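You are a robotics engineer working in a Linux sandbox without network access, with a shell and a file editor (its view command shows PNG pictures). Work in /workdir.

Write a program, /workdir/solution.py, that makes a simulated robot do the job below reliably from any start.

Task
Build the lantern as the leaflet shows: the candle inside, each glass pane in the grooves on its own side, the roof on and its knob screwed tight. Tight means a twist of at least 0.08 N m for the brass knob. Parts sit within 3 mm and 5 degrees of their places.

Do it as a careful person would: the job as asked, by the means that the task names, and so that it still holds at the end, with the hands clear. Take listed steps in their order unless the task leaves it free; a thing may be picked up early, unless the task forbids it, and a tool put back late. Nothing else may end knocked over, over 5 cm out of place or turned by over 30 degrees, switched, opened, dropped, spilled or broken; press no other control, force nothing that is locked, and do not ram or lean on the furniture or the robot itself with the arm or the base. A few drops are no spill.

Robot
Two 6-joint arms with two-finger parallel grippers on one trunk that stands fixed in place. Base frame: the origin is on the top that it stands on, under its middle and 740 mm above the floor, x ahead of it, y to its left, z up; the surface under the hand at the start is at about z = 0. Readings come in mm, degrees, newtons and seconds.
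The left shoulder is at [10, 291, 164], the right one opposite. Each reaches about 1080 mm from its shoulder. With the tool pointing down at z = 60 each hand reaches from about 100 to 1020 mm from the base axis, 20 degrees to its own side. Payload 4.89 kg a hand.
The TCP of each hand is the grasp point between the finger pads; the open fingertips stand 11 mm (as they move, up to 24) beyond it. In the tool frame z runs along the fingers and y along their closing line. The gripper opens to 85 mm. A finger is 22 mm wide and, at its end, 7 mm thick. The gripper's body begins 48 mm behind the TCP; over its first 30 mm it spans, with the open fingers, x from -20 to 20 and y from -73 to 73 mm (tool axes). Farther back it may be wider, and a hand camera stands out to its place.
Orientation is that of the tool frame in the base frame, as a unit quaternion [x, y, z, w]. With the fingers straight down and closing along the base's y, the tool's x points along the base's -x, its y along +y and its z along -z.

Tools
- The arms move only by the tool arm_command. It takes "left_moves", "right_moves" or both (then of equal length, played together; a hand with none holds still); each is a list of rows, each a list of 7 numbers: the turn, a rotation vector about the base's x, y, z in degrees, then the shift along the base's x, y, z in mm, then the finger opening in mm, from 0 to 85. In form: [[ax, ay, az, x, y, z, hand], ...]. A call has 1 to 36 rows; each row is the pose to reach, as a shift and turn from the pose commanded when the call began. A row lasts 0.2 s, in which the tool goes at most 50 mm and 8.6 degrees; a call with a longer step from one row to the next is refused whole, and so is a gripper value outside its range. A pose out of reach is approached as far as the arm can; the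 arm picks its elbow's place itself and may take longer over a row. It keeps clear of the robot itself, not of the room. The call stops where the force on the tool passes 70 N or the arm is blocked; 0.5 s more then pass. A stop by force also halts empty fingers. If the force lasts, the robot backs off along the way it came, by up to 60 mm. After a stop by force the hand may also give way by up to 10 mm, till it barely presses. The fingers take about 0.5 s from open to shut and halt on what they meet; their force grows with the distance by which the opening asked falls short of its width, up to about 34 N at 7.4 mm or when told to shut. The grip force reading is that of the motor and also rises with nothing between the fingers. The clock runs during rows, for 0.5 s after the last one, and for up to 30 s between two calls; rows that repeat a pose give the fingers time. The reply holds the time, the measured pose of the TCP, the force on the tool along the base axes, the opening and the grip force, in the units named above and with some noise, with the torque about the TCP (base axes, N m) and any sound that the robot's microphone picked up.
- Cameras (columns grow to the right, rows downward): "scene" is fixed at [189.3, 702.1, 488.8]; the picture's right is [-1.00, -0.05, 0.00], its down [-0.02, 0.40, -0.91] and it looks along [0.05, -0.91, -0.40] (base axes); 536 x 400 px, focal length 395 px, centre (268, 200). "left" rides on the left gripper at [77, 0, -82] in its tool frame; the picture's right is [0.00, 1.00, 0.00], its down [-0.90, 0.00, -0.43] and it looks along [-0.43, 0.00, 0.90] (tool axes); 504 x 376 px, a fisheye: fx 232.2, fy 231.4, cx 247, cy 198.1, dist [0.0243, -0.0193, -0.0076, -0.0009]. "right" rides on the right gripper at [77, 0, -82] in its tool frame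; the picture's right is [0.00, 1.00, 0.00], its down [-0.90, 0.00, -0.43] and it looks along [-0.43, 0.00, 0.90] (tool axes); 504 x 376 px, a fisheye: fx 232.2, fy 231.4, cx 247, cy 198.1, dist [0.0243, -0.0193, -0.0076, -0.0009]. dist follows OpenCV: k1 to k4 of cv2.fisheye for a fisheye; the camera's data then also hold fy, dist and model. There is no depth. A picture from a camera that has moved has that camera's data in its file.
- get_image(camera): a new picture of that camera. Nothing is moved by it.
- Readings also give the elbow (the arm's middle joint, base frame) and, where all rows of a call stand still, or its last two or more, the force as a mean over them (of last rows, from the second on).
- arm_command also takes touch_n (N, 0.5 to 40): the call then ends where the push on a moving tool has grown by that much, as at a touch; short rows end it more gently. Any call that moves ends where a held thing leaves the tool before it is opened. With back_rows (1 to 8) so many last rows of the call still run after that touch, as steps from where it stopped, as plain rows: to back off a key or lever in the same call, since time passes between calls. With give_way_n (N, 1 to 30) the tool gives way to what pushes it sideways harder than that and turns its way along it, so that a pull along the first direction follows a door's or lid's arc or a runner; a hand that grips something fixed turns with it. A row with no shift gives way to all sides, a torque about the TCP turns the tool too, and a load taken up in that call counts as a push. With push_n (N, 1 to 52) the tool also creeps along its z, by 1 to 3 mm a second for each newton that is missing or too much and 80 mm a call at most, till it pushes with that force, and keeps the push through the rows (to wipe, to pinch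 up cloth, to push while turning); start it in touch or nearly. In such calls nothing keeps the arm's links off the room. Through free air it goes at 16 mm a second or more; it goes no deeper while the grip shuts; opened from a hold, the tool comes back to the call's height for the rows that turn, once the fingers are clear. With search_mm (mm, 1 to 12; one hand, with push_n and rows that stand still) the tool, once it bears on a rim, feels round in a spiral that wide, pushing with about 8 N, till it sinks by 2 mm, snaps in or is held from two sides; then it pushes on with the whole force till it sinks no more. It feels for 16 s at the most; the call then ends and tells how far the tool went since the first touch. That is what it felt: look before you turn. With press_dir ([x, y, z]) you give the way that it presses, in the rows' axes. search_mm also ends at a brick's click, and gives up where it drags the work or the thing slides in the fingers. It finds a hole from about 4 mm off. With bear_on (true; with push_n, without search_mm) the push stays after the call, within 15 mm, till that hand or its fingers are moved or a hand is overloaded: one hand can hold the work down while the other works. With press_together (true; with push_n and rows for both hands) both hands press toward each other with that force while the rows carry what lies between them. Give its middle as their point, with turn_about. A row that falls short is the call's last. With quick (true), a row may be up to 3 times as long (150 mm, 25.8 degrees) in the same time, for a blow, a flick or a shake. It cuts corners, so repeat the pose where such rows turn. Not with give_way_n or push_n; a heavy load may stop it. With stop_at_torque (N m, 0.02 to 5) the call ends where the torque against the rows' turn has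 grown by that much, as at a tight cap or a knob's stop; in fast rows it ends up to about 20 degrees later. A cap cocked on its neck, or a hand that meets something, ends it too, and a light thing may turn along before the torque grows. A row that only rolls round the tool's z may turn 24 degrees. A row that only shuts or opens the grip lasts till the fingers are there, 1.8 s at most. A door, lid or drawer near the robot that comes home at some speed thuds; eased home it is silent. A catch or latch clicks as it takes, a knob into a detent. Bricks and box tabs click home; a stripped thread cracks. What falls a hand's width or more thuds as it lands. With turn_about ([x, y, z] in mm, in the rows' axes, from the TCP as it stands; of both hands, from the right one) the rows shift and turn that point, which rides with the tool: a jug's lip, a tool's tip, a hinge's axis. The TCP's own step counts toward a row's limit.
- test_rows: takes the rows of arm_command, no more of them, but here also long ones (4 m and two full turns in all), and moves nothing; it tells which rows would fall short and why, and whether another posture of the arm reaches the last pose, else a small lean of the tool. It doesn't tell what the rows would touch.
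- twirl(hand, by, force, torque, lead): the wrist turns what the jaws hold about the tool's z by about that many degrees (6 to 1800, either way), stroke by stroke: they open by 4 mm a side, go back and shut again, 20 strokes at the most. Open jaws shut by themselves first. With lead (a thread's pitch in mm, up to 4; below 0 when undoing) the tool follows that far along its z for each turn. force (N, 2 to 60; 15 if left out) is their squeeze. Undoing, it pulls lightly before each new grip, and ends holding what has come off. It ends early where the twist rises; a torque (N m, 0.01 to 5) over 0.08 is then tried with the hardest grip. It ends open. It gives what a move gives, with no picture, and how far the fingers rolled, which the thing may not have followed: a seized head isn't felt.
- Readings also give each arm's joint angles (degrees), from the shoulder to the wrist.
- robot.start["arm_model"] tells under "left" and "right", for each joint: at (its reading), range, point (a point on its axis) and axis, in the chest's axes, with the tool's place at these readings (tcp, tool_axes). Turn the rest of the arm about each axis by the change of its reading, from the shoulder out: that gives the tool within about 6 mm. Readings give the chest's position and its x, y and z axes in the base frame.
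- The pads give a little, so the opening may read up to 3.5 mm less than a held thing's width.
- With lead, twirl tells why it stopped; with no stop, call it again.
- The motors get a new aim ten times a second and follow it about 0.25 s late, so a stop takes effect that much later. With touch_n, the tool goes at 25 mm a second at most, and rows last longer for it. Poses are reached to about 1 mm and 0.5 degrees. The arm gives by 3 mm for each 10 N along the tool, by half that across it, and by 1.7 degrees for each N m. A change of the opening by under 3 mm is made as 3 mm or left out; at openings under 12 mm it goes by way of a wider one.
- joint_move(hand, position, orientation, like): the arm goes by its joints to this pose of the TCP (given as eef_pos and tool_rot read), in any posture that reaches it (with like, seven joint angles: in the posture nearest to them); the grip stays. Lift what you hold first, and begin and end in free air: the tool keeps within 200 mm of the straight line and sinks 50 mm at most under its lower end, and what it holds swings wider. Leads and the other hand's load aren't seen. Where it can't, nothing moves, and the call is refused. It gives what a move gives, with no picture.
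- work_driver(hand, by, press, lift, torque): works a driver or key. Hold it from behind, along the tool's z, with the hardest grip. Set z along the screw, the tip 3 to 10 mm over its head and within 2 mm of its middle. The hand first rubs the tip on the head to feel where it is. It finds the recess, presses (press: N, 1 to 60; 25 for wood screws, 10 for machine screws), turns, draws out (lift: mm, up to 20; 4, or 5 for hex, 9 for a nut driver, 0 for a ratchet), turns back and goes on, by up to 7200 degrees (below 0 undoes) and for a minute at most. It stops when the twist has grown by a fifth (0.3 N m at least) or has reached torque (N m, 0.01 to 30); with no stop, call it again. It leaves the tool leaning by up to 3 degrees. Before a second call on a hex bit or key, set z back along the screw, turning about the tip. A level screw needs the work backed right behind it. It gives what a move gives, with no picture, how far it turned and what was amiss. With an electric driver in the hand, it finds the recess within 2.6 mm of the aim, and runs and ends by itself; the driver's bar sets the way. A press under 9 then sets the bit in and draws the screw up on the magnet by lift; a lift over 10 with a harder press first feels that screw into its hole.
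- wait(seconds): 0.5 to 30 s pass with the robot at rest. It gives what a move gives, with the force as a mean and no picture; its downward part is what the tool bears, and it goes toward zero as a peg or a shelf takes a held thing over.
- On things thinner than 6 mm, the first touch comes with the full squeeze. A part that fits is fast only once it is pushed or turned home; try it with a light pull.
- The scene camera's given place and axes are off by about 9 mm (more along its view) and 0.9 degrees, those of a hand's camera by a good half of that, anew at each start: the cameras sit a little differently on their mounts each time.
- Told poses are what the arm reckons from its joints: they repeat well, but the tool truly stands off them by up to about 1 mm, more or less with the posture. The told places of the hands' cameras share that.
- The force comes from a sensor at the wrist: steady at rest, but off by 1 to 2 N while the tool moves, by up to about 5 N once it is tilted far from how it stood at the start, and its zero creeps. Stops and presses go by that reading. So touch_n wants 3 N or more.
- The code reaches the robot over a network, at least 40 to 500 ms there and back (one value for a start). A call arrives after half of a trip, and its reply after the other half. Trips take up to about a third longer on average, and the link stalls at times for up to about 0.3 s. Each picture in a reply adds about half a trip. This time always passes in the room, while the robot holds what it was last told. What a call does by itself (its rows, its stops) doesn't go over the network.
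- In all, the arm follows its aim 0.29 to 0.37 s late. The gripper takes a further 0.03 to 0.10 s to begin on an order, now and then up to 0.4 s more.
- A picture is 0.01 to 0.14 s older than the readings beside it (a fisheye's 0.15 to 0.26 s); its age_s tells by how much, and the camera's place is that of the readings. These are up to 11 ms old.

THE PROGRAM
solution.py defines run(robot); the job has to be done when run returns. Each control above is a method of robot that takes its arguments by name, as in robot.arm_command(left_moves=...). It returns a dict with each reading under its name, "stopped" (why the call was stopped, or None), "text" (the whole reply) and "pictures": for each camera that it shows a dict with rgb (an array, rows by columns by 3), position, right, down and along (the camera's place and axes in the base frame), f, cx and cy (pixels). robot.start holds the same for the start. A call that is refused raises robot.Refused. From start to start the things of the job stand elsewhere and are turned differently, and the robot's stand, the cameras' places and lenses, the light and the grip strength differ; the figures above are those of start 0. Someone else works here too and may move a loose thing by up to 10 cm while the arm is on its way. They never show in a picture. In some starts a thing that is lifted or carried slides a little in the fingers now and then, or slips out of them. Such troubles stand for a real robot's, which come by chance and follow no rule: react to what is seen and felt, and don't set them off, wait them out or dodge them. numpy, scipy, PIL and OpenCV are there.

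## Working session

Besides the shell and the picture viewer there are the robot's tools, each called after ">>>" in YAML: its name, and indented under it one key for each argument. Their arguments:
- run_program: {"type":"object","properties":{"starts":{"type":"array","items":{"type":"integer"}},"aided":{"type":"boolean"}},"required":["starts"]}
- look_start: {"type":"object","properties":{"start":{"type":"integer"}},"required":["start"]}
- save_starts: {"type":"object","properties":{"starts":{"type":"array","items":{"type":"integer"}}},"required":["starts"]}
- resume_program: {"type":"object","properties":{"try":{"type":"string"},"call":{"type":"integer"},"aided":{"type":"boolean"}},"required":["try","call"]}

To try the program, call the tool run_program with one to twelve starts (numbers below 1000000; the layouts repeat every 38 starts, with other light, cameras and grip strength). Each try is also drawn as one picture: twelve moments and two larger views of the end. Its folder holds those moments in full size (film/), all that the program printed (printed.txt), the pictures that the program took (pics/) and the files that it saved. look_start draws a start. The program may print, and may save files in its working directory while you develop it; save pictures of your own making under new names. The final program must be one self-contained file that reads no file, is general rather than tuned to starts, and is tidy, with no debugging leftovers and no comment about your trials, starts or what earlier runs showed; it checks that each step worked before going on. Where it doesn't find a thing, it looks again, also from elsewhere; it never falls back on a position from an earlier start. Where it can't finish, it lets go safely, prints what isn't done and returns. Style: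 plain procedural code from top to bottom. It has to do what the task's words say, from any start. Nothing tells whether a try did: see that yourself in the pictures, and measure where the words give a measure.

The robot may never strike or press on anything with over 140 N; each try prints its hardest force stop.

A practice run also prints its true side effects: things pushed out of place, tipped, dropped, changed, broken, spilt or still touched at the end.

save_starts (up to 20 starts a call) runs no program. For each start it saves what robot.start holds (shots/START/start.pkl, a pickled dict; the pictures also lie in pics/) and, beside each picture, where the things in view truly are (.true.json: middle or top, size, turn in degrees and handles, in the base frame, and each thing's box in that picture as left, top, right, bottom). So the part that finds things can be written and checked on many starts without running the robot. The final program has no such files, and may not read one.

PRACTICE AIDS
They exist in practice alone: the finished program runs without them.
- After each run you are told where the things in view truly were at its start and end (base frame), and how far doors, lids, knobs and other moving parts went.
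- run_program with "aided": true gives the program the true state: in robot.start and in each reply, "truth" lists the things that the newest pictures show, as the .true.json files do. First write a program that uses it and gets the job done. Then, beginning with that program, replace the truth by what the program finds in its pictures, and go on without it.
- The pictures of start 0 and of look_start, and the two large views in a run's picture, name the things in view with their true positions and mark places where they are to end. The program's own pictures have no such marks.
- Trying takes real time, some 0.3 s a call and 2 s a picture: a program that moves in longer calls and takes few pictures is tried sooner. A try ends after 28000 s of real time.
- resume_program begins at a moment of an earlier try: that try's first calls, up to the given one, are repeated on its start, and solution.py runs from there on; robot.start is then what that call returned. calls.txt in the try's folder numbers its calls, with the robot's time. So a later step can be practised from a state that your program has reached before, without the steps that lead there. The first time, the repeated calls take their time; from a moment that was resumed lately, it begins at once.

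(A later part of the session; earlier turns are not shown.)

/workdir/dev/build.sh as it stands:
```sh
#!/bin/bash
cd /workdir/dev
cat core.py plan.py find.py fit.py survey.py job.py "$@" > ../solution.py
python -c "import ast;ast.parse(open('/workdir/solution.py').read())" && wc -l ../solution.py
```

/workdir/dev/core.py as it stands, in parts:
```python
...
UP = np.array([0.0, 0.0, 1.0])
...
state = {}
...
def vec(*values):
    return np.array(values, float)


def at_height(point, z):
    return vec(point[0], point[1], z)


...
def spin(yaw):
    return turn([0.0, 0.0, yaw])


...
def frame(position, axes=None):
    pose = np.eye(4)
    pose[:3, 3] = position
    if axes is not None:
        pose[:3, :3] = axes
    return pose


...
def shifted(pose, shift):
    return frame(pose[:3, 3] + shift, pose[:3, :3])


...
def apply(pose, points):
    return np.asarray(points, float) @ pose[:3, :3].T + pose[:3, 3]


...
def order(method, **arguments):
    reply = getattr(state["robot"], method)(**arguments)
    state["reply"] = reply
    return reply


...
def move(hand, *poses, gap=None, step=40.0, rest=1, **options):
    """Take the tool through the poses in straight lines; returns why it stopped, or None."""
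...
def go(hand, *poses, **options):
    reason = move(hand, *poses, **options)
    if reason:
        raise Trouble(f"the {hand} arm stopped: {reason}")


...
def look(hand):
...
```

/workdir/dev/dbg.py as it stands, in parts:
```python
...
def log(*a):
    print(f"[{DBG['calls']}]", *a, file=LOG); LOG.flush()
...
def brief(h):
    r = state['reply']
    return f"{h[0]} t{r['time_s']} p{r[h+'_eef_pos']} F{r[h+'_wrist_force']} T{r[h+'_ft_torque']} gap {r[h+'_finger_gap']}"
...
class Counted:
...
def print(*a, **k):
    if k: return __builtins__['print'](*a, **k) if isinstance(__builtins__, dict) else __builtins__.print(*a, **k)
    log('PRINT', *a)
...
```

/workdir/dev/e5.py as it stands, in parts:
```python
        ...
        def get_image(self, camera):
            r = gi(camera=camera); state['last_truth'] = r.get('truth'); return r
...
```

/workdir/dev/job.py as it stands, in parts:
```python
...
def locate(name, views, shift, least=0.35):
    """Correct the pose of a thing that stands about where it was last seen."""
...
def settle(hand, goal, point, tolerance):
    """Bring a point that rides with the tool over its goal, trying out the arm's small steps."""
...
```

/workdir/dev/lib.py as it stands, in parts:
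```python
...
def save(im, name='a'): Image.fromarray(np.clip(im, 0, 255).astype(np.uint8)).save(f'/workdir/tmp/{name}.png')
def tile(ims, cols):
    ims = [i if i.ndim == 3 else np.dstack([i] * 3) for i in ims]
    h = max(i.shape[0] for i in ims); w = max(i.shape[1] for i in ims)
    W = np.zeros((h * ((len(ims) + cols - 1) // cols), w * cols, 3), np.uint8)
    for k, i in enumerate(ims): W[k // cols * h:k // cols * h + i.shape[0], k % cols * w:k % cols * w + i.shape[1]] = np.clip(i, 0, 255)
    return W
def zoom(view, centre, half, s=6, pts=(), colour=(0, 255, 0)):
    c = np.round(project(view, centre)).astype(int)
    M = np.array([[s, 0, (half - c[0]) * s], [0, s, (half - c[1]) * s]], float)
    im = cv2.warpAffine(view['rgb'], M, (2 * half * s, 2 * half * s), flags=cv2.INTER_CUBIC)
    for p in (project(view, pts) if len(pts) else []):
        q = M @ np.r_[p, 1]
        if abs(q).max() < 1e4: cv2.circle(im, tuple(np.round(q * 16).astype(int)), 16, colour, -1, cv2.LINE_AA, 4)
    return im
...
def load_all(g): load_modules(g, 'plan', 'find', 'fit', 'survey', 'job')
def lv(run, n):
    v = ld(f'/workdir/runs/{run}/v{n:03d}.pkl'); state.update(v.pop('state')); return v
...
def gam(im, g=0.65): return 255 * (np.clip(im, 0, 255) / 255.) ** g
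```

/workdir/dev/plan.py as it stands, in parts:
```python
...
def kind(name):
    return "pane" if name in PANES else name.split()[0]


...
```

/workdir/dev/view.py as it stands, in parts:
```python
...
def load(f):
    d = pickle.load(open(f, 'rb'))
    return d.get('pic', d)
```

```bash
cd /workdir; p(){ awk -v a="$2" -v n=$3 '$0 ~ a{f=1} f&&c++<n' runs/018_start$1/log.txt | cut -c1-200; }; p 50 "TAKE red" 22; echo; p 51 "TAKE yellow" 22; echo; p 53 "TAKE yellow" 22; echo; p 54 "TAKE yellow" 22
```

```text
[217] TAKE red cpu 44
[222]   found red score 0.85 moved 0.6 q0.95 [232.5  166.98   5.99] y115.57 l[0.96 0.45] | err [-0.6  0.4 -0. ] yaw 0.6 tilt 2
[222]   fit red v[46] s2 q[0.94] d[ 0.04 -0.36  0.  ] r[ 0.84 -0.    0.01] [232.8  167.17   5.99] y115.58 l[0.76 0.36] | err [-0.5  0.5 -0. ] yaw 0.6 tilt 2
[226]   fit red v[46, 47] s3 q[0.93 0.67] d[ 0.08 -0.69  0.  ] r[-0.43  0.   -0.1 ] [233.39 167.54   5.98] y115.48 l[0.37 0.18] | err [-0.3  0.7 -0. ] yaw 0.5 tilt 2
[231]   fit red v[48] s0.4 q[0.9] d[-0.16 -0.64 -0.05] r[-0.48 -0.01 -0.11] [233.06 167.89   6.19] y115.53 l[-0.1  -0.12] | err [-1.   0.8  0.2] yaw 0.5 tilt 0
[231]   fit red v[48] s3 q[0.95] d[-0.15 -1.04 -1.35] r[-0.5  -0.98 -0.65] [233.41 168.08   4.88] y114.99 l[ 0.3 -1. ] | err [-0.3  0.1 -1.1] yaw -0.0 tilt 0
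[232] PUT left grip [  0.23  -0.21 101.87] y-179.89 l[-0.09  0.48]
[236]   fit red v[49] s0.4 q[0.71] d[-0.02  0.09 -0.02] r[-0.01 -0.   -0.19] [243.76 -57.37 161.58] y6.75 l[0.36 0.18] | err [ 0.1 -0.2  3.6] yaw -0.3 tilt 0
[236]   fit red v[49] s3 q[0.7] d[-0.46 -0.21 -2.85] r[-0.03 -0.15 -0.6 ] [243.34 -57.72 158.76] y6.34 l[0.21 0.18] | err [-0.5 -0.5  0.8] yaw -0.7 tilt 0
[236]   fit base v[49] s4 q[0.83] d[-0.82  0.54  0.  ] r[0.   0.   0.15] [184.61 -63.87   0.  ] y7.08 l[0. 0.] | err [-1.4  0.1 -0. ] yaw 0.1 tilt 0
[240]   fit red v[50] s0.4 q[0.85] d[ 0.    0.64 -0.02] r[ 0.36 -0.02  0.06] [ 189.08 -107.67  163.76] y7.30 l[ 0.21 -0.46] | err [ 0.3 -0.1  3.8] yaw 0.3 tilt 1
[240]   fit red v[50] s3 q[0.89] d[-1.22  0.83 -2.85] r[ 0.54  0.12 -0.15] [ 187.84 -107.64  160.93] y7.09 l[ 0.36 -0.62] | err [-0.8 -0.2  0.9] yaw 0.1 tilt 1
[240]   fit base v[50] s1.0 q[0.96] d[-0.12  0.18  0.  ] r[ 0.    0.   -0.01] [184.47 -63.7    0.  ] y7.07 l[0. 0.] | err [-1.5  0.3 -0. ] yaw 0.1 tilt 0
[240]   fit post 1 v[50] s0.3 q[0.97] d[-0.01  0.02  0.  ] r[-0.02 -0.05 -0.01] [ 234.65 -102.83    4.  ] y97.06 l[-0.01 -0.05] | err [-1.4  0.1 -0. ] yaw 0.1 tilt 0
[240]   fit post 2 v[50] s0.3 q[0.92] d[-0.01  0.03  0.  ] r[-0.02  0.03 -0.01] [ 145.34 -113.87    4.  ] y7.07 l[0.03 0.03] | err [-0.6  0.2 -0. ] yaw -0.9 tilt 0
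[248]   peck red off [ -0.47   0.5  115.29] rot [0.   0.11 0.15] -> above 4.0 l t420.3 p[190.4, -108.7, 127.9] F[0.6, -0.5, 0.6] T[0.09, 0.06, 0.01] gap 2.9
[257]   peck red off [  0.65   0.57 115.89] rot [0.   0.11 0.27] -> above 3.9 l t440.3 p[190.8, -107.9, 127.8] F[0.1, -0.7, 0.5] T[-0.02, 0.01, -0.02] gap 2.9
[260]   peck red off [  0.54   0.43 116.09] rot [ 0.09 -0.35 -0.3 ] -> above 4.4 l t453.1 p[190.4, -108.4, 128.3] F[-0.3, -0.5, 0.3] T[0.04, 0.0, 0.02] gap 2.9
[263]   peck red off [  0.75  -0.27 115.69] rot [0.01 0.22 0.27] -> above 4.1 l t465.6 p[191.5, -108.9, 128.0] F[0.0, -0.3, 0.5] T[0.06, 0.07, 0.0] gap 2.9
[267]   peck red off [ -0.1   -0.65 115.99] rot [0.   0.11 0.15] -> above 4.3 l t479.1 p[190.5, -109.0, 128.2] F[-0.1, 0.0, -0.1] T[0.02, 0.0, 0.01] gap 2.9
[276]   peck red off [ -0.32  -0.64 115.69] rot [0.12 0.22 0.27] -> above 4.2 l t499.0 p[191.0, -109.9, 128.1] F[-0.1, 0.1, 0.5] T[0.03, 0.06, -0.01] gap 2.9
[285]   peck red off [ -0.62   0.21 115.39] rot [0.12 0.22 0.27] -> above 4.0 l t518.6 p[190.8, -108.7, 127.9] F[0.5, -0.4, 0.1] T[0.03, 0.07, -0.01] gap 2.9

[341] TAKE yellow cpu 56
[345]   found yellow score 0.46 moved 3.4 q0.79 [413.77 352.69  -0.01] y88.56 l[-3.55  0.02] | err [ 1.4  1.7 -6.1] yaw -0.4 tilt 2
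[345]   fit yellow v[60] s2 q[0.8] d[ 0.7 -0.5  0. ] r[-1.81  0.    0.88] [414.29 353.38  -0.01] y89.44 l[-1.81  0.03] | err [ 3.6  2.4 -6. ] yaw 0.4 tilt 2
[349]   fit yellow v[60, 61] s3 q[0.71 0.73] d[-1.01  1.71  0.  ] r[-1.01 -0.   -0.55] [412.57 352.39  -0.07] y88.89 l[-2.81  0.05] | err [ 0.9  1.4 -6.1] yaw -0.1 tilt 2
[354]   fit yellow v[62] s0.4 q[0.74] d[-0.21  0.64  0.01] r[0.45 0.06 0.28] [406.85 352.86  -0.37] y89.41 l[0.59 0.1 ] | err [-0.6  2.  -6.4] yaw 0.4 tilt 0
[354]   fit yellow v[62] s3 q[0.81] d[-7.98  1.04  0.65] r[ 0.73  3.8  -0.03] [406.33 345.11   0.28] y89.14 l[0.93 3.83] | err [-0.8 -2.3 -5.8] yaw 0.1 tilt 0
[355] PUT right grip [ -0.06   0.15 101.78] y179.72 l[-0.11 -0.44]
[359]   fit yellow v[63] s0.4 q[0.57] d[-0.06  0.47 -0.03] r[ 0.07 -0.01 -0.03] [355.24  10.48 161.43] y-50.65 l[-0.04 -0.33] | err [ 1.2 -0.8 -6.6] yaw 0.3 tilt 0
[359]   fit yellow v[63] s3 q[0.74] d[-1.74 -1.66  1.03] r[-1.07  1.5  -0.47] [352.53  10.43 162.49] y-51.10 l[ 1.8  -0.78] | err [ 0.2 -1.3 -5.5] yaw -0.1 tilt 0
[359]   fit base v[63] s4 q[0.94] d[-0.    0.47  0.  ] r[ 0.    0.   -0.08] [316.82  55.9    0.  ] y39.23 l[0. 0.] | err [0.8 0.9 0. ] yaw 0.2 tilt 0
[363]   fit yellow v[64] s0.4 q[0.62] d[-0.06 -0.24 -0.05] r[-0.07 -0.07  0.06] [350.96  85.25 163.44] y-50.59 l[ 0.12 -0.12] | err [ 0.1 -0.9 -5.6] yaw -0.6 tilt 1
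[363]   fit yellow v[64] s3 q[0.85] d[-3.58  2.01 -2.19] r[1.   0.15 0.49] [350.46  89.41 161.32] y-50.16 l[-0.57 -0.97] | err [-1.1  2.5 -7.7] yaw -0.2 tilt 1
[363]   fit base v[64] s1.0 q[0.96] d[ 0.31 -0.14  0.  ] r[ 0.    0.   -0.09] [317.15  55.99   0.  ] y39.14 l[0. 0.] | err [1.1 1.  0. ] yaw 0.1 tilt 0
[363]   fit post 2 v[64] s0.3 q[0.96] d[ 0.11 -0.05  0.  ] r[-0.04  0.16  0.16] [380.43  49.61   4.  ] y129.30 l[-0.14  0.1 ] | err [ 0.3  0.7 -0. ] yaw 0.3 tilt 0
[363]   fit post 4 v[64] s0.3 q[0.95] d[0.05 0.04 0.  ] r[-0.03  0.02  0.29] [323.64 119.23   4.  ] y-140.57 l[-0.   -0.04] | err [ 0.6  0.2 -0. ] yaw 0.4 tilt 0
[371]   peck yellow off [  0.45  -0.51 115.31] rot [0.09 0.01 0.18] -> above 103.3 r t561.8 p[353.2, 81.9, 228.3] F[-0.5, 1.5, 0.3] T[-0.25, -0.11, 0.02] gap 2.9
[374]   peck yellow off [ -0.18   0.77 115.51] rot [0.09 0.01 0.18] -> above 103.4 r t567.0 p[353.7, 82.8, 228.4] F[0.3, 1.1, 0.8] T[-0.2, 0.01, 0.02] gap 2.9
[383]   peck yellow off [  0.34   0.65 115.71] rot [ 0.1   0.01 -0.33] -> above 103.1 r t579.2 p[353.8, 82.6, 228.1] F[0.5, 1.9, 0.8] T[-0.29, 0.03, 0.01] gap 2.9
[386]   peck yellow off [  0.7   -0.2  116.41] rot [0.09 0.01 0.18] -> above 103.0 r t584.3 p[353.5, 81.9, 228.0] F[0.6, 1.1, 1.1] T[-0.18, 0.04, 0.02] gap 2.9
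[389]   peck yellow off [  0.04  -0.7  116.11] rot [0.09 0.01 0.18] -> above 102.8 r t589.5 p[352.4, 82.0, 227.8] F[0.6, 0.8, 1.0] T[-0.14, 0.06, 0.02] gap 2.9
[398]   peck yellow off [ -0.41  -0.09 115.61] rot [-0.31  0.07 -0.23] -> above 102.7 r t601.6 p[353.5, 82.7, 227.7] F[0.5, 1.7, 0.8] T[-0.28, 0.03, 0.02] gap 2.9
[407]   peck yellow off [ -0.5    0.76 115.91] rot [-0.31  0.07 -0.23] -> above 102.7 r t613.6 p[354.2, 83.9, 227.7] F[-1.1, 1.0, 1.0] T[-0.17, -0.2, 0.01] gap 2.9

[274] TAKE yellow cpu 45
[278]   found yellow score 0.82 moved 3.5 q0.81 [439.01 251.58  -0.1 ] y96.16 l[-3.15 -0.3 ] | err [ 0.   1.3 -6.2] yaw 0.2 tilt 2
[278]   fit yellow v[52] s2 q[0.82] d[ 1.14 -0.6   0.  ] r[-1.59 -0.    1.06] [439.48 252.78  -0.1 ] y97.22 l[-1.58 -0.19] | err [ 2.   2.6 -6.1] yaw 1.2 tilt 2
[282]   fit yellow v[52, 53] s3 q[0.63 0.47] d[-0.57  0.79 -0.  ] r[-0.09  0.    0.11] [438.77 252.12  -0.12] y97.33 l[-1.67 -0.2 ] | err [ 1.2  1.9 -6.1] yaw 1.3 tilt 2
[287]   fit yellow v[54] s0.4 q[0.55] d[0.01 0.69 0.03] r[ 0.04  0.03 -0.19] [434.4  251.54   0.08] y97.16 l[0.03 0.02] | err [-1.6  1.6 -5.9] yaw 0.2 tilt 0
[287]   fit yellow v[54] s3 q[0.57] d[2.4  1.05 2.01] r[-0.02 -1.59  0.59] [433.74 253.87   2.05] y97.94 l[ 0.19 -1.58] | err [-2.1  2.4 -4. ] yaw 0.9 tilt 0
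[288] PUT left grip [  0.02  -0.62 101.64] y-179.81 l[-0.12 -0.04]
[292]   fit yellow v[55] s0.4 q[0.51] d[-0.33  0.79 -0.04] r[ 0.26  0.06 -0.04] [373.41 -27.51 161.82] y-13.09 l[ 0.42 -0.24] | err [ 0.8  1.3 -6.2] yaw -0.1 tilt 0
[292]   fit yellow v[55] s3 q[0.79] d[ 0.13  1.66 -2.58] r[ 0.28 -1.87  1.36] [374.04 -26.77 159.27] y-11.69 l[-1.46  0.16] | err [-0.3  2.4 -8.7] yaw 1.3 tilt 0
[292]   fit base v[55] s4 q[0.96] d[ 0.16 -0.16  0.  ] r[ 0.    0.   -0.08] [317.02 -15.58   0.  ] y76.83 l[0. 0.] | err [-1.   0.4 -0. ] yaw -0.2 tilt 0
[296]   fit yellow v[56] s0.4 q[0.71] d[-0.05 -0.28 -0.01] r[-0.06  0.01 -0.1 ] [325.97  27.47 164.22] y-13.34 l[0.04 0.19] | err [-1.   1.7 -8.8] yaw 0.7 tilt 2
[296]   fit yellow v[56] s3 q[0.61] d[ 1.96 -0.5  -0.2 ] r[-0.06 -1.05 -0.69] [327.88  26.79 164.02] y-13.93 l[-0.99  0.44] | err [-0.1  1.2 -9. ] yaw 0.1 tilt 2
[296]   fit base v[56] s1.0 q[0.77] d[-0.22 -0.29  0.  ] r[ 0.    0.   -0.12] [317.25 -15.86   0.  ] y76.70 l[0. 0.] | err [-0.8  0.1 -0. ] yaw -0.3 tilt 0
[296]   fit post 3 v[56] s0.3 q[0.77] d[ 0.13 -0.24  0.  ] r[ 0.28  0.17 -0.52] [371.32  17.85   4.  ] y166.18 l[-0.1   0.31] | err [-0.8  0.2 -0. ] yaw -0.8 tilt 0
[296]   fit post 4 v[56] s0.3 q[0.96] d[0.11 0.04 0.  ] r[-0.07  0.01 -0.12] [283.82  38.17   4.  ] y-103.41 l[ 0.07 -0.02] | err [-0.1  0.1 -0. ] yaw -0.4 tilt 0
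[299]   peck yellow off [ -0.24   0.07 116.  ] rot [-0.19 -0.07 -0.17] -> above 11.7 l t578.3 p[330.1, 26.7, 137.9] F[-1.6, -0.7, -3.6] T[0.15, -0.17, 0.0] gap 2.8
[301] EXTRA arm_command {'heard': 'thud'}
[308]   peck yellow off [  0.57   1.03 118.72] rot [-0.1   0.17 -0.19] -> above 99.5 l t596.2 p[331.6, 27.1, 225.7] F[-1.3, -0.9, 1.2] T[0.05, -0.22, 0.01] gap 2.8
[315]   peck yellow off [  0.52   0.29 115.52] rot [-0.09  0.17  0.28] -> above 99.3 l t608.8 p[331.9, 26.1, 225.5] F[-0.9, -0.3, 1.1] T[0.02, -0.15, 0.01] gap 2.8
[319]   peck yellow off [  0.48  -0.52 115.8 ] rot [ 0.18 -0.26  0.05] -> above 99.2 l t616.9 p[330.3, 25.2, 225.4] F[-1.2, -0.6, 1.6] T[0.07, -0.18, 0.02] gap 2.8
[328]   peck yellow off [ -0.31  -1.11 116.3 ] rot [ 0.18 -0.26  0.05] -> above 99.2 l t632.5 p[329.7, 24.9, 225.4] F[-1.1, -0.6, 1.1] T[0.05, -0.18, 0.01] gap 2.8
[337]   peck yellow off [ -1.23   0.23 116.02] rot [-0.22  0.27 -0.06] -> above 105.0 l t647.9 p[330.3, 26.8, 231.2] F[-0.6, -0.2, 1.4] T[0.0, -0.12, 0.01] gap 2.8

[302] TAKE yellow cpu 67
[306]   found yellow score 0.77 moved 1.8 q0.68 [431.   182.18   0.05] y96.02 l[-2.94 -0.39] | err [ 1.2  1.8 -6. ] yaw -1.0 tilt 2
[306]   fit yellow v[66] s2 q[0.81] d[ 0.74 -0.23  0.  ] r[-1.39 -0.    2.83] [431.16 182.94   0.05] y98.86 l[-1.38 -0.18] | err [ 2.9  2.8 -6. ] yaw 1.9 tilt 2
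[310]   fit yellow v[66, 67] s3 q[0.65 0.52] d[-0.85  0.57 -0.  ] r[-1.3  -0.   -2.19] [430.72 182.02   0.03] y96.67 l[-2.66 -0.35] | err [ 1.2  1.7 -6. ] yaw -0.3 tilt 2
[315]   fit yellow v[68] s0.4 q[0.63] d[-0.07 -0.86  0.01] r[-0.24  0.03  0.16] [426.06 181.61   0.05] y97.01 l[ 0.21 -0.01] | err [ 0.3  1.6 -5.9] yaw 0.0 tilt 0
[315]   fit yellow v[68] s3 q[0.65] d[-3.46 -0.85  0.23] r[-0.21  1.67  0.04] [426.46 178.25   0.27] y96.89 l[0.05 1.62] | err [ 0.5 -0.2 -5.7] yaw -0.1 tilt 0
[316] PUT right grip [ -0.17   0.42 101.47] y179.84 l[-0.31  0.25]
[320]   fit yellow v[69] s0.4 q[0.82] d[-0.13  0.25 -0.02] r[ 0.01  0.04 -0.4 ] [268.62 -93.75 161.88] y-39.49 l[ 0.09 -0.21] | err [ 1.7 -0.9 -6.1] yaw -0.5 tilt 0
[320]   fit yellow v[69] s3 q[0.64] d[-0.57  1.73 -0.83] r[ 0.32 -0.22  0.82] [269.21 -92.32 161.07] y-38.28 l[-0.31 -0.29] | err [ 1.9  0.4 -6.9] yaw 0.7 tilt 0
[320]   fit base v[69] s4 q[0.89] d[-0.22  0.07  0.  ] r[ 0.    0.   -0.35] [221.51 -56.36   0.  ] y50.69 l[0. 0.] | err [0.5 0.6 0. ] yaw -0.3 tilt 0
[324]   fit yellow v[70] s0.4 q[0.72] d[-0.18 -0.26 -0.03] r[-0.03  0.02  0.43] [249.66 -21.35 164.23] y-39.04 l[ 0.14 -0.18] | err [ 0.8 -1.5 -5.8] yaw -0.0 tilt 0
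[324]   fit yellow v[70] s3 q[0.53] d[-0.78  0.06  2.34] r[-0.39  0.41 -0.34] [249.42 -20.73 166.61] y-39.80 l[ 0.68 -0.16] | err [ 1.1 -0.9 -3.4] yaw -0.8 tilt 0
[324]   fit base v[70] s1.0 q[0.73] d[-0.05 -0.27  0.  ] r[0.   0.   0.02] [221.69 -56.58   0.  ] y50.72 l[0. 0.] | err [0.7 0.4 0. ] yaw -0.3 tilt 0
[324]   fit post 2 v[70] s0.3 q[0.79] d[0.08 0.38 0.  ] r[-0.09  0.11  0.92] [284.71 -50.48   4.  ] y141.64 l[-0.14  0.  ] | err [-0.5 -0.5 -0. ] yaw 0.6 tilt 0
[324]   fit post 1 v[70] s0.3 q[0.87] d[ 0.14 -0.05  0.  ] r[ 0.04 -0.07  0.1 ] [215.22   6.67   4.  ] y-129.19 l[0.01 0.08] | err [ 0.2  0.8 -0. ] yaw -0.2 tilt 0
[328]   peck yellow off [  0.28   0.04 115.88] rot [0.04 0.22 0.12] -> above -4.8 r t622.4 p[250.1, -21.9, 118.7] F[0.2, -0.7, -0.2] T[-0.09, -0.04, 0.02] gap 2.7
[332]   fit yellow v[71] s2 q[0.81] d[0.04 2.45 0.  ] r[ 1.79  0.   -1.05] [251.76 -19.87  22.  ] y-40.33 l[-1.14 -1.37] | err [ 1.7 -0.2 -0. ] yaw -0.3 tilt 0
[332] TAKE green cpu 68
[336]   found green score 0.77 moved 1.7 q0.99 [176.26 262.46   5.97] y91.77 l[2.69 0.05] | err [-0.2 -0.5 -0.1] yaw -0.2 tilt 2
[336]   fit green v[72] s2 q[0.86] d[-0.05 -0.2   0.  ] r[ 2.56 -0.   -0.28] [176.45 262.41   5.97] y91.49 l[2.56 0.07] | err [-0.1 -0.5 -0.1] yaw -0.5 tilt 2
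[340]   fit green v[72, 73] s3 q[0.87 0.68] d[0.   0.31 0.  ] r[0.37 0.   0.16] [176.15 262.41   5.98] y91.66 l[2.93 0.08] | err [-0.1 -0.5 -0.1] yaw -0.3 tilt 2
[345]   fit green v[74] s0.4 q[0.77] d[ 0.01 -0.01  0.01] r[ 0.14 -0.01 -0.11] [181.51 262.06   5.74] y91.64 l[0.16 0.02] | err [ 0.7 -0.9 -0.3] yaw -0.4 tilt 0
```

```bash
cd /workdir; cat > dev/t.py <<'E'
from lib import *
load_all(globals())
ims=[]
for run,ns in (('018_start50',(48,49,50)),('018_start51',(62,63,64))):
    for n in ns:
        v=lv(run,n); im=v['rgb'][40:330,247-70:247+70]
        ims.append(cv2.resize(gam(im,0.8).astype(np.uint8),None,fx=2.2,fy=2.8,interpolation=cv2.INTER_CUBIC))
save(tile(ims,6))
E
python dev/t.py
```

```text
(no output)
```

View /workdir/tmp/a.png

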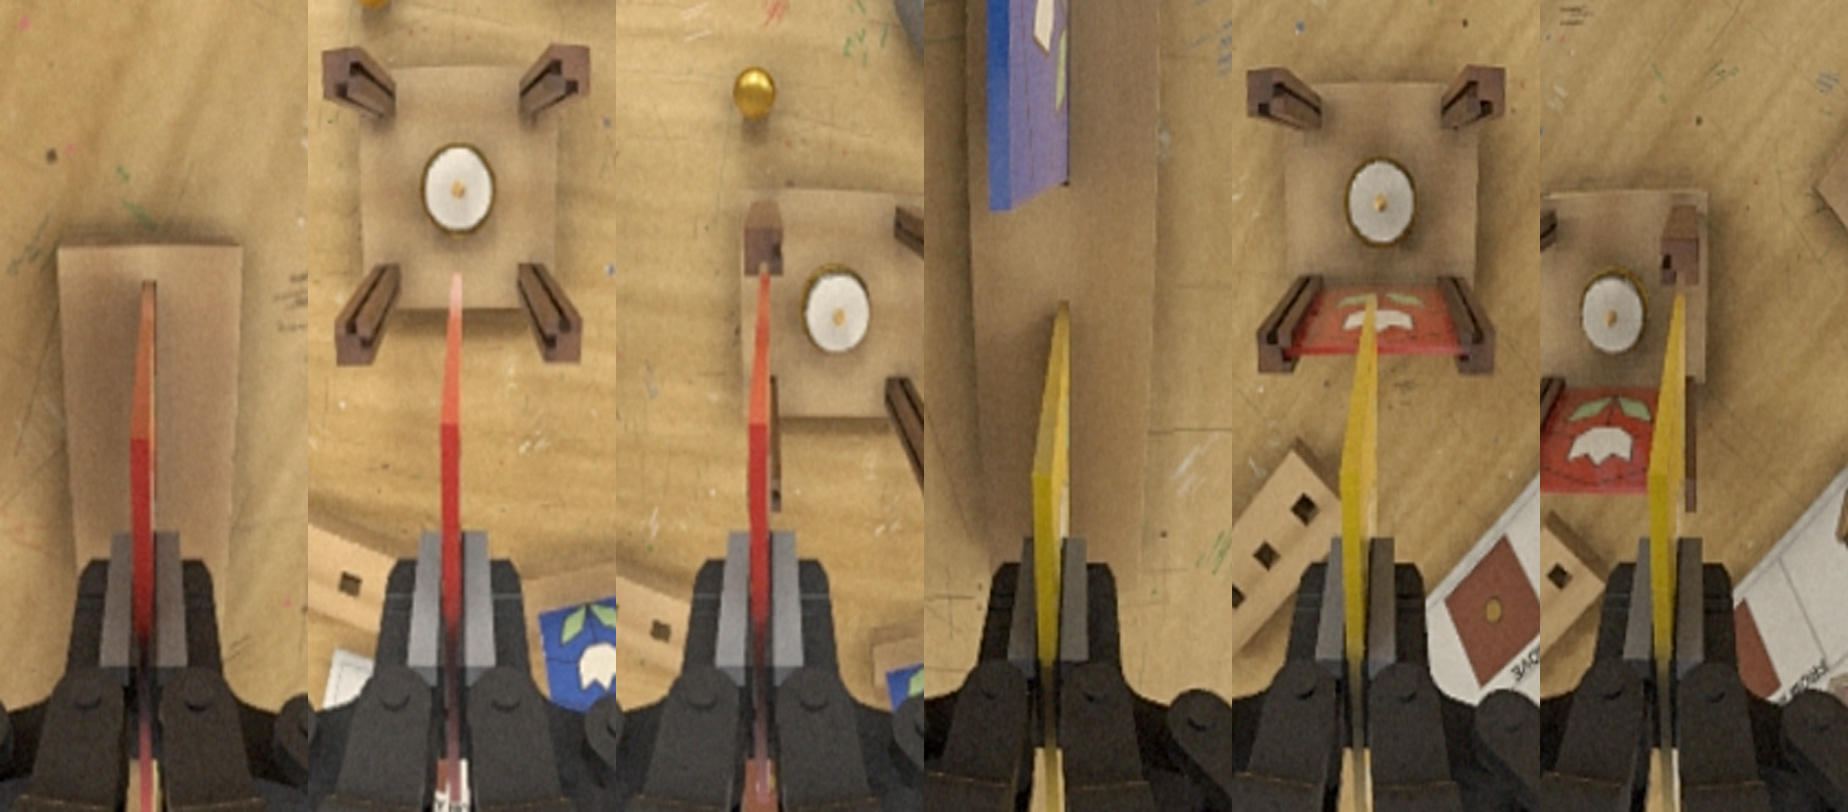

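```bash
cd /workdir; cat > dev/t.py <<'E'
from lib import *
load_all(globals())
TN = {'candle': 'battery candle', 'knob': 'brass knob', 'roof': 'copper roof', 'post': 'grooved post', 'pane': 'glass pane'}
H={'candle': 17, 'knob': 13, 'roof': 32, 'post': 65, 'pane': 54}
import os
for s in (10,50,51,52,53,54):
    run=f'018_start{s}'; last=None; cnt=0
    for f in sorted(glob.glob(f'/workdir/runs/{run}/v*.pkl')):
        n=int(f[-7:-4]); v=lv(run,n)
        if not v['load']: last=None; continue
        name=list(v['load'])[0]; pose=v['load'][name]
        c=apply(pose,UP*H[kind(name)])
        T=[t for t in v['truth'] if t['name']==TN[kind(name)]]
        if not T: continue
        t=min(T,key=lambda t:np.linalg.norm(c-t['centre']))
        loc=apply(np.linalg.inv(v['tool']),t['centre'])
        if name!=last: print(f'\n{s} {name:7s}',end=''); cnt=0
        cnt+=1
        if cnt<5: print(f" v{n} {np.round(loc,1)} t{t['tilt']}",end=' |')
        last=name
print(t)
E
python dev/t.py
```

```text
10 candle  v25 [-0.5  0.1 13.7] t0 | v26 [-0.4  0.7 14.2] t0 | v27 [-1.1  0.3 14.5] t0 |
10 post 1  v31 [-0.6 -0.3 53.2] t0 | v32 [-1.5  0.6 53.7] t0 | v33 [-1.4  0.2 52.8] t0 |
10 post 2  v37 [ 1.   0.2 52.5] t0 | v38 [ 0.3  0.6 52.9] t0 | v39 [ 0.1  0.1 53. ] t0 |
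10 post 3  v43 [-0.3 -0.1 52.8] t0 | v44 [-0.2  0.6 53. ] t0 | v45 [-0.3  1.1 52.2] t0 |
10 post 4  v49 [-0.3  0.4 52.7] t1 | v50 [ 0.2 -0.3 51.9] t0 | v51 [ 0.7 -0.2 52.1] t0 |
10 red     v55 [-0.4  0.3 47.7] t0 | v56 [-0.3 -0.2 48.1] t0 | v57 [ 0.1  0.6 48.1] t0 | v58 [-0.  -0.  47.5] t1 |
10 yellow  v62 [-1.7  0.1 47.6] t0 | v63 [-1.9  0.8 47.7] t0 | v64 [-1.3  0.3 47.5] t0 |
10 green   v68 [-1.   0.3 47.9] t0 | v69 [-1.   0.1 47.4] t0 | v70 [-1.2 -0.3 47.7] t0 |
10 blue    v74 [-0.8 -0.4 47.8] t0 | v75 [-1.4  0.2 47.3] t0 | v76 [-1.3  1.  47.7] t0 |
10 roof    v80 [-1.   0.5 25.8] t0 | v81 [-0.2  0.6 25.6] t0 | v82 [-0.8  0.4 25.5] t0 |
10 knob    v86 [-0.1  0.1 18.8] t0 | v87 [-0.4 -0.2 18.9] t5 | v88 [ 0.1  0.5 18.9] t5 | v89 [-0.1  0.2 18.6] t5 |
50 candle  v18 [-0.5  0.4 14. ] t0 | v19 [-0.6 -0.  14.3] t0 | v20 [-0.6  0.3 14.4] t0 |
50 post 1  v24 [-1.  -0.8 53.3] t0 | v25 [-0.9  0.2 53.2] t0 | v26 [-1.1  0.2 53.3] t0 |
50 post 2  v30 [ 0.3 -0.  53.1] t0 | v31 [ 0.5  0.9 52.8] t0 | v32 [ 1.1  0.4 53.5] t0 |
50 post 3  v36 [ 1.   0.2 53.7] t0 | v37 [-0.3  0.7 53.6] t0 | v38 [-0.6  0.3 54.2] t0 |
50 post 4  v42 [ 0.1  0.3 53.4] t0 | v43 [ 0.9 -0.  54.6] t1 | v44 [ 1.1 -0.2 55.4] t1 |
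50 red     v48 [ 1.3 -0.8 48.1] t0 | v49 [ 0.2  0.1 51.5] t0 | v50 [ 0.4  0.3 51.7] t1 | v51 [ 0.8 -0.5 52.2] t1 |
51 candle  v18 [ 0.4 -0.3 13.3] t0 | v19 [ 0.4 -0.3 13.2] t0 | v20 [ 1.3 -0.3 13.6] t0 |
51 post 1  v24 [-1.5  0.2 52.6] t0 | v25 [-0.2 -0.1 52.7] t2 | v26 [ 0.   0.  54.4] t0 | v27 [-0.7  0.  52.7] t1 |
51 post 2  v31 [ 0.1 -0.2 52.8] t0 | v32 [ 0.5  0.1 53.2] t0 | v33 [-0.2  0.1 53. ] t0 |
51 post 3  v37 [ 0.4 -0.4 53.2] t0 | v38 [-0.4 -0.3 53. ] t0 | v39 [-0.1 -0.7 52.7] t0 |
51 post 4  v50 [ 0.2 -0.6 53. ] t0 | v51 [ 0.4  0.3 53.3] t0 | v52 [ 0.4  0.7 53.3] t0 |
51 red     v56 [ 1.3  0.2 47.8] t0 | v57 [ 1.1 -0.  48.1] t1 | v58 [ 0.9 -0.5 47.6] t1 |
51 yellow  v62 [ 1.8 -0.4 41.4] t0 | v63 [ 1.4  0.2 41.2] t0 | v64 [ 0.9 -0.1 41.3] t1 | v65 [ 0.7 -0.9 41.7] t3 |
52 candle  v18 [-0.7 -1.  13.5] t1 | v19 [-0.8 -0.4 14.1] t1 | v20 [-0.6 -0.5 13.8] t1 |
52 post 1  v24 [ 1.2 -0.  53.1] t0 | v25 [ 0.2 -0.5 53. ] t0 | v26 [-0.  -0.3 52.3] t0 |
52 post 2  v30 [ 0.2 -0.9 53.2] t0 | v31 [-0.5  0.4 53.3] t0 | v32 [-1.3  0.8 53.2] t0 |
52 post 3  v36 [ 0.5  0.1 53.3] t0 | v37 [ 1.3 -0.7 55.4] t0 | v38 [ 1.  -0.4 54.9] t0 |
52 post 4  v42 [-0.6  0.  46.6] t0 | v43 [ 0.2  0.7 52.9] t2 | v44 [ 0.4 -0.  53.5] t0 |
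52 red     v48 [ 2.  -0.6 47.8] t0 | v49 [ 1.  -0.3 47.8] t0 | v50 [ 1.6 -0.8 48.1] t1 |
52 yellow  v54 [ 0.5  0.8 48.3] t0 | v55 [ 0.7 -0.5 48.5] t0 | v56 [ 1.1 -0.9 48. ] t0 |
52 green   v67 [17.6 -0.6 43.5] t0 | v68 [17.5 -0.2 43.1] t0 | v69 [17.2  0.  43.7] t1 |
52 blue    v79 [ 0.9 -0.1 47.7] t0 | v80 [-0.1  0.4 52.6] t1 | v81 [-0.7 -0.  51.8] t0 | v82 [-0.6  0.3 57.1] t0 |
53 candle  v18 [-1.3  0.1 13.9] t0 | v19 [-1.3  0.7 14.6] t0 | v20 [-1.4  0.4 13.9] t0 |
53 post 1  v24 [-0.6 -1.3 52.9] t0 | v25 [-0.9 -0.1 53.1] t0 | v26 [-1.1  0.6 52.9] t0 |
53 post 2  v30 [-0.7 -0.5 53. ] t0 | v31 [-0.6  0.9 53.9] t0 | v32 [-1.   0.4 54.3] t0 |
53 post 3  v36 [-0.8  0.4 53.4] t0 | v37 [-0.5  0.4 53.3] t0 | v38 [-1.1  0.6 53.6] t0 |
53 post 4  v42 [-1.3  1.1 53.7] t0 | v43 [ 1.2 -0.1 53.7] t0 | v44 [ 0.7 -0.4 54.3] t0 |
53 red     v48 [ 1.6  0.3 47.9] t0 | v49 [ 1.  -0.9 48.2] t0 | v50 [ 0.7 -0.7 48.3] t0 |
53 yellow  v54 [ 1.7 -0.7 41.7] t0 | v55 [ 0.8 -0.2 41.5] t0 | v56 [ 0.5  0.4 41.5] t2 | v57 [ 0.1  0.4 47.8] t1 |
53 green   v68 [ 0.6 -0.9 48.2] t0 | v69 [ 1.3 -0.2 48. ] t0 | v70 [ 0.6 -0.4 47.8] t0 |
53 blue    v74 [ 0.5 -0.8 48.5] t0 | v75 [-0.   0.1 48.1] t0 | v76 [ 0.3  0.7 48.4] t0 |
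53 roof    v80 [-1.7  0.8 26.3] t0 | v81 [-2.4  0.4 26.8] t0 | v82 [-2.   0.7 25.9] t0 |
53 knob    v86 [ 0.5 -0.4 18.7] t0 | v87 [ 1.2  0.4 18. ] t0 | v88 [ 0.9  0.9 18.5] t0 |
54 candle  v18 [ 1.9 -0.8 13.9] t0 | v19 [ 1.  -0.4 14.6] t0 | v20 [ 1.4 -0.5 13.9] t0 |
54 post 1  v24 [ 0.3 -0.5 53.4] t0 | v25 [ 0.4 -0.8 54.8] t0 | v26 [ 1.  -0.5 54.3] t0 |
54 post 2  v30 [ 0.5 -0.5 52.8] t0 | v31 [ 0.8 -0.7 53. ] t0 | v32 [ 0.4 -1.1 53.4] t0 |
54 post 3  v43 [-0.2  0.9 53.2] t0 | v44 [-0.1 -1.4 53.6] t0 | v45 [ 0.1 -0.6 53. ] t0 |
54 post 4  v56 [ 0.5  0.7 53.4] t0 | v57 [ 0.8 -0.3 55.4] t0 | v58 [ 0.3 -0.8 55. ] t0 |
54 red     v62 [ 0.9 -0.9 47.7] t0 | v63 [ 1.8 -0.5 47.8] t0 | v64 [ 1.6  0.  47.5] t0 |
54 yellow  v68 [ 1.2 -0.1 41.5] t0 | v69 [ 1.6 -0.7 41.4] t0 | v70 [ 1.5  0.1 41.8] t0 |
54 green   v74 [ 1.  -0.5 47.8] t0 | v75 [ 1.9  0.1 47.2] t0 | v76 [ 2.1 -0.5 47. ] t1 |
54 blue    v80 [ 1.3  0.9 41.9] t0 | v81 [ 1.4 -1.  41.6] t0 | v82 [ 1.3 -1.1 41.6] t0 |
54 roof    v86 [ 2.1 -0.5 26.1] t0 | v87 [ 1.1 -0.4 26.2] t1 | v88 [ 1.2 -1.2 26. ] t1 |
54 knob    v92 [ 0.5 -1.1 18.6] t0 | v93 [ 0.8 -0.1 18.1] t5 | v94 [ 1.3 -0.1 18.4] t9 |{'name': 'brass knob', 'centre': [219.0, -57.0, 221.0], 'size': [26.0, 26.0, 26.0], 'yaw': 69.0, 'tilt': 9, 'foot_top_z': [205.0, 236.0]}
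```

```bash
cd /workdir; cat dev/e8.py; sed -n 478,516p runs/018_start10/calls.txt | cut -c1-200; ls runs
```

```text
FIX = {'left': [2.024, -3.53, 2.961, -0.038, 0.199, 0.015, 0.194, 0.454, 0.123, -0.141, 0.006, 0.029], 'right': [0.685, 0.267, 2.881, -0.113, 0.418, -0.248, 0.069, 0.213, -0.396, -0.219, 0.007, -0.031]}
def brief(r): return {k: v for k, v in r.items() if not k.startswith(('left', 'right', 'chest', 'truth', 'pictures', 'text'))}
def run(robot):
    resume(robot, FIX)
    h = 'right'; base = standing(vec(262, 1.6, 0), -10.8); yy = yaw_of(base); s = base[:3, 3]
    move(h, pointing_down(at_height(s, 212), yy), rest=2); show(h, 'realign')
    r = order('twirl', hand=h, by=1800, force=15, torque=0.12, lead=1.0); show(h, 'twirl')
    keep(look(h), 'tight'); log(robot.get_image(camera=h)['truth'])
    r = order('twirl', hand=h, by=90, force=15, torque=0.12, lead=1.0); show(h, 'twirl')
    state[h]['aim'] = tool_pose(h)
    move(h, pointing_down(at_height(s, 208), yy), rest=2); show(h, 'realign')
    move(h, gap=0, rest=2); show(h, 'grip')
    for k in range(1, 9):
        move(h, pointing_down(at_height(s, 208), yy - 1.5 * k), rest=3); show(h, f'turn{k}')
    move(h, gap=45, rest=0)
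    t = pointing_down(at_height(s, 260), yy)
    move(h, t, rest=2)
    np.set_printoptions(precision=5); log(look(h)['picture']['right']); np.set_printoptions(precision=2)
    for axis in (0, 1, 2):
        out = []
        for d in list(np.arange(0.07, 1.01, 0.07)):
            move(h, frame(t[:3, 3], turn(np.eye(3)[axis] * d) @ t[:3, :3]), rest=1); p = look(h)['tool']; out.append(np.r_[d, turn_of(p[:3, :3] @ t[:3, :3].T), reading(h, 'eef_pos') - t[:3, 3]])
        log(np.array(out).T)
478 697.2 s arm_command
479 698.7 s arm_command
480 700.4 s arm_command
481 701.5 s wait
482 701.5 s get_image
483 702.9 s arm_command
484 705.6 s arm_command
485 706.6 s wait
486 706.7 s get_image
487 707.8 s arm_command
488 709.9 s arm_command
489 711.0 s wait
490 711.0 s get_image
491 712.2 s arm_command
492 713.3 s arm_command
493 716.0 s arm_command
494 717.5 s arm_command
495 718.5 s wait
496 718.6 s get_image
497 720.6 s arm_command
498 722.5 s arm_command
499 725.0 s arm_command
500 726.0 s wait
501 726.1 s get_image
502 727.4 s arm_command
503 728.9 s arm_command
504 730.0 s wait
505 730.0 s get_image
506 731.3 s arm_command
507 732.4 s arm_command
508 733.5 s arm_command
509 734.6 s arm_command
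510 735.7 s arm_command
511 736.7 s arm_command
512 737.8 s arm_command
513 740.1 s arm_command
514 740.9 s arm_command
515 742.0 s arm_command
516 743.1 s arm_command
003_start14
004_start4
005_start4
006_start0
006_start10
006_start13
006_start3
007_start10
008_start10
009_start10
010_start28
011_start38
011_start39
011_start40
011_start41
011_start42
011_start43
011_start44
011_start45
011_start46
011_start47
011_start48
011_start49
012_start10
013_start10
013_start13
014_start10
015_start10
016_start10
017_start10
017_start50
018_start10
018_start50
018_start51
018_start52
018_start53
018_start54
```

```bash
cd /workdir; cat > dev/t.py <<'E'
from lib import *
load_all(globals())
ims=[]
for run,ns in (('018_start10',(85,86,87,88)),('018_start54',(91,92,93,94)),('018_start53',(85,86,87,88))):
    for n in ns:
        v=lv(run,n)
        p=v['load'].get('knob',state['things'].get('knob'))
        ims.append(zoom(v,apply(p,13*UP),40,5))
save(tile(ims,4))
E
python dev/t.py
```

```text
(no output)
```

View /workdir/tmp/a.png

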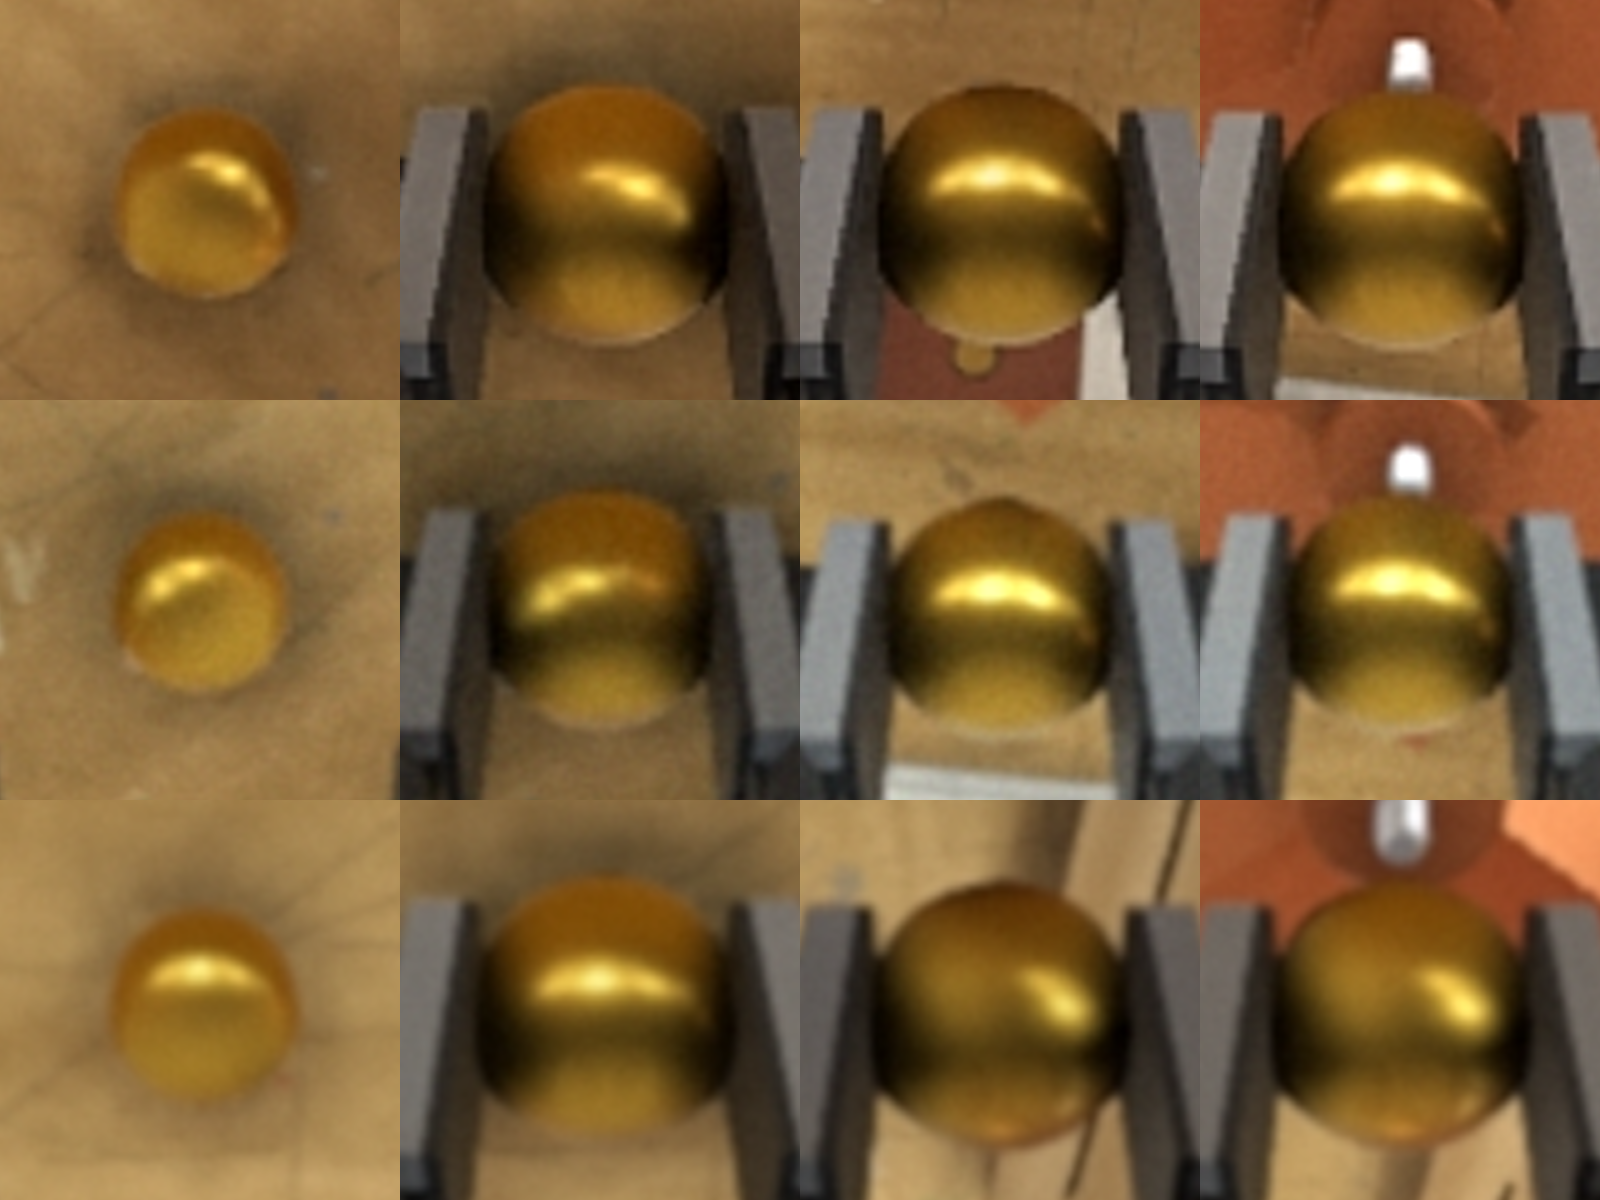

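```bash
cd /workdir
cat > dev/res.py <<'E'
def restore(robot, run, n):
    s = pickle.load(open(f'/workdir/runs/{run}/v{n:03d}.pkl', 'rb'))['state'] if n < 1000 else pickle.load(open(f'/workdir/runs/{run}/state{n-1000}.pkl', 'rb'))
    state.update(s); state['robot'] = Counted(robot); order('wait', seconds=0.5); DBG['n'] = 200
def tr(h, tag, *names):
    r = state['robot'].get_image(camera=h)
    log(tag, brief(h), [(t['name'], t['centre'], t['yaw'], t['tilt']) for t in r['truth'] if any(n in t['name'] for n in names)])
E
cat > dev/x.py <<'E'
def run(robot):
    restore(robot, '018_start10', 85)
    h = 'right'; k = state['things']['knob']; aim = state[h]['aim']
    for z, gap in ((32, 0), (26, 0), (32, 23), (26, 23), (32, 0)):
        v = look(h); k = locate('knob', [v], 4)
        goal = frame(at_height(k[:3, 3], z), aim[:3, :3])
        settle(h, shifted(goal, 45 * UP), np.zeros(3), 0.7)
        go(h, shifted(state[h]['aim'], -45 * UP), step=5, touch_n=6); tr(h, f'down {z} {gap}', 'knob')
        go(h, gap=gap, rest=2); tr(h, 'shut', 'knob'); a = state[h]['aim']
        go(h, shifted(a, 24 * UP), step=4); tr(h, 'lift', 'knob')
        go(h, shifted(a, 220 * UP)); tr(h, 'up', 'knob')
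        go(h, shifted(frame(a[:3, 3], spin(-60) @ a[:3, :3]), vec(-100, -50, 220))); tr(h, 'over', 'knob')
        order('wait', seconds=10); tr(h, 'wait', 'knob')
        go(h, shifted(a, 220 * UP)); go(h, shifted(a, 8 * UP)); tr(h, 'back', 'knob')
        move(h, shifted(a, -2 * UP), step=1, touch_n=5); tr(h, 'touch', 'knob')
        go(h, gap=45, rest=2); go(h, aim); tr(h, 'free', 'knob')
E
dev/build.sh dbg.py res.py x.py
```

```text
1224 ../solution.py
```

>>> resume_program:
  try: "018_start10"
  call: 490
  aided: true

```text
start 10: the program ran to its end; ended at 887 s after 117 calls; force stops 0; side effects: none; picture: runs/019_start10/film.png
truly, at the start (base frame, mm): lantern base middle [262.0, 1.0, 15.0], turned -101.0 degrees; grooved post middle [350.0, -159.0, 71.0], turned 110.0 degrees; grooved post middle [367.0, -204.0, 71.0], turned -160.0 degrees; grooved post middle [383.0, -249.0, 71.0], turned 110.0 degrees; grooved post middle [400.0, -294.0, 71.0], turned -160.0 degrees; battery candle middle [380.0, 26.0, 17.0], turned 0.0 degrees; glass pane middle [188.0, 261.0, 60.0], turned -110.0 degrees; glass pane middle [386.0, 303.0, 60.0], turned -95.0 degrees; glass pane middle [227.0, 368.0, 60.0], turned -110.0 degrees; glass pane middle [378.0, 189.0, 60.0], turned -95.0 degrees; copper roof middle [232.0, -245.0, 32.0], turned 93.0 degrees; brass knob middle [403.0, -45.0, 13.0], turned 6.0 degrees; lantern leaflet middle [578.0, 129.0, 133.0], turned -94.0 degrees; post holder middle [375.0, -227.0, 11.0], turned -70.0 degrees; pane holder middle [382.0, 246.0, 10.0], turned -95.0 degrees; pane holder middle [206.0, 315.0, 10.0], turned -110.0 degrees
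truly, at the end (base frame, mm): lantern base middle [261.0, 2.0, 15.0], turned -101.0 degrees; grooved post middle [297.0, -51.0, 69.0], turned 78.0 degrees; grooved post middle [225.0, 54.0, 69.0], turned -101.0 degrees; grooved post middle [314.0, 38.0, 69.0], turned 169.0 degrees; grooved post middle [209.0, -34.0, 69.0], turned -11.0 degrees; battery candle middle [261.0, 2.0, 39.0], turned -54.0 degrees; glass pane middle [305.0, -7.0, 76.0], turned -100.0 degrees; glass pane middle [270.0, 46.0, 76.0], turned 169.0 degrees; glass pane middle [217.0, 10.0, 76.0], turned -101.0 degrees; glass pane middle [253.0, -43.0, 76.0], turned 170.0 degrees; copper roof middle [261.0, 2.0, 157.0], turned 79.0 degrees; brass knob middle [401.0, -43.0, 13.0], turned 8.0 degrees; post holder middle [374.0, -225.0, 11.0], turned -70.0 degrees; lantern leaflet middle [578.0, 129.0, 133.0], turned -94.0 degrees; pane holder middle [384.0, 246.0, 10.0], turned -94.0 degrees; pane holder middle [207.0, 315.0, 10.0], turned -110.0 degrees
```

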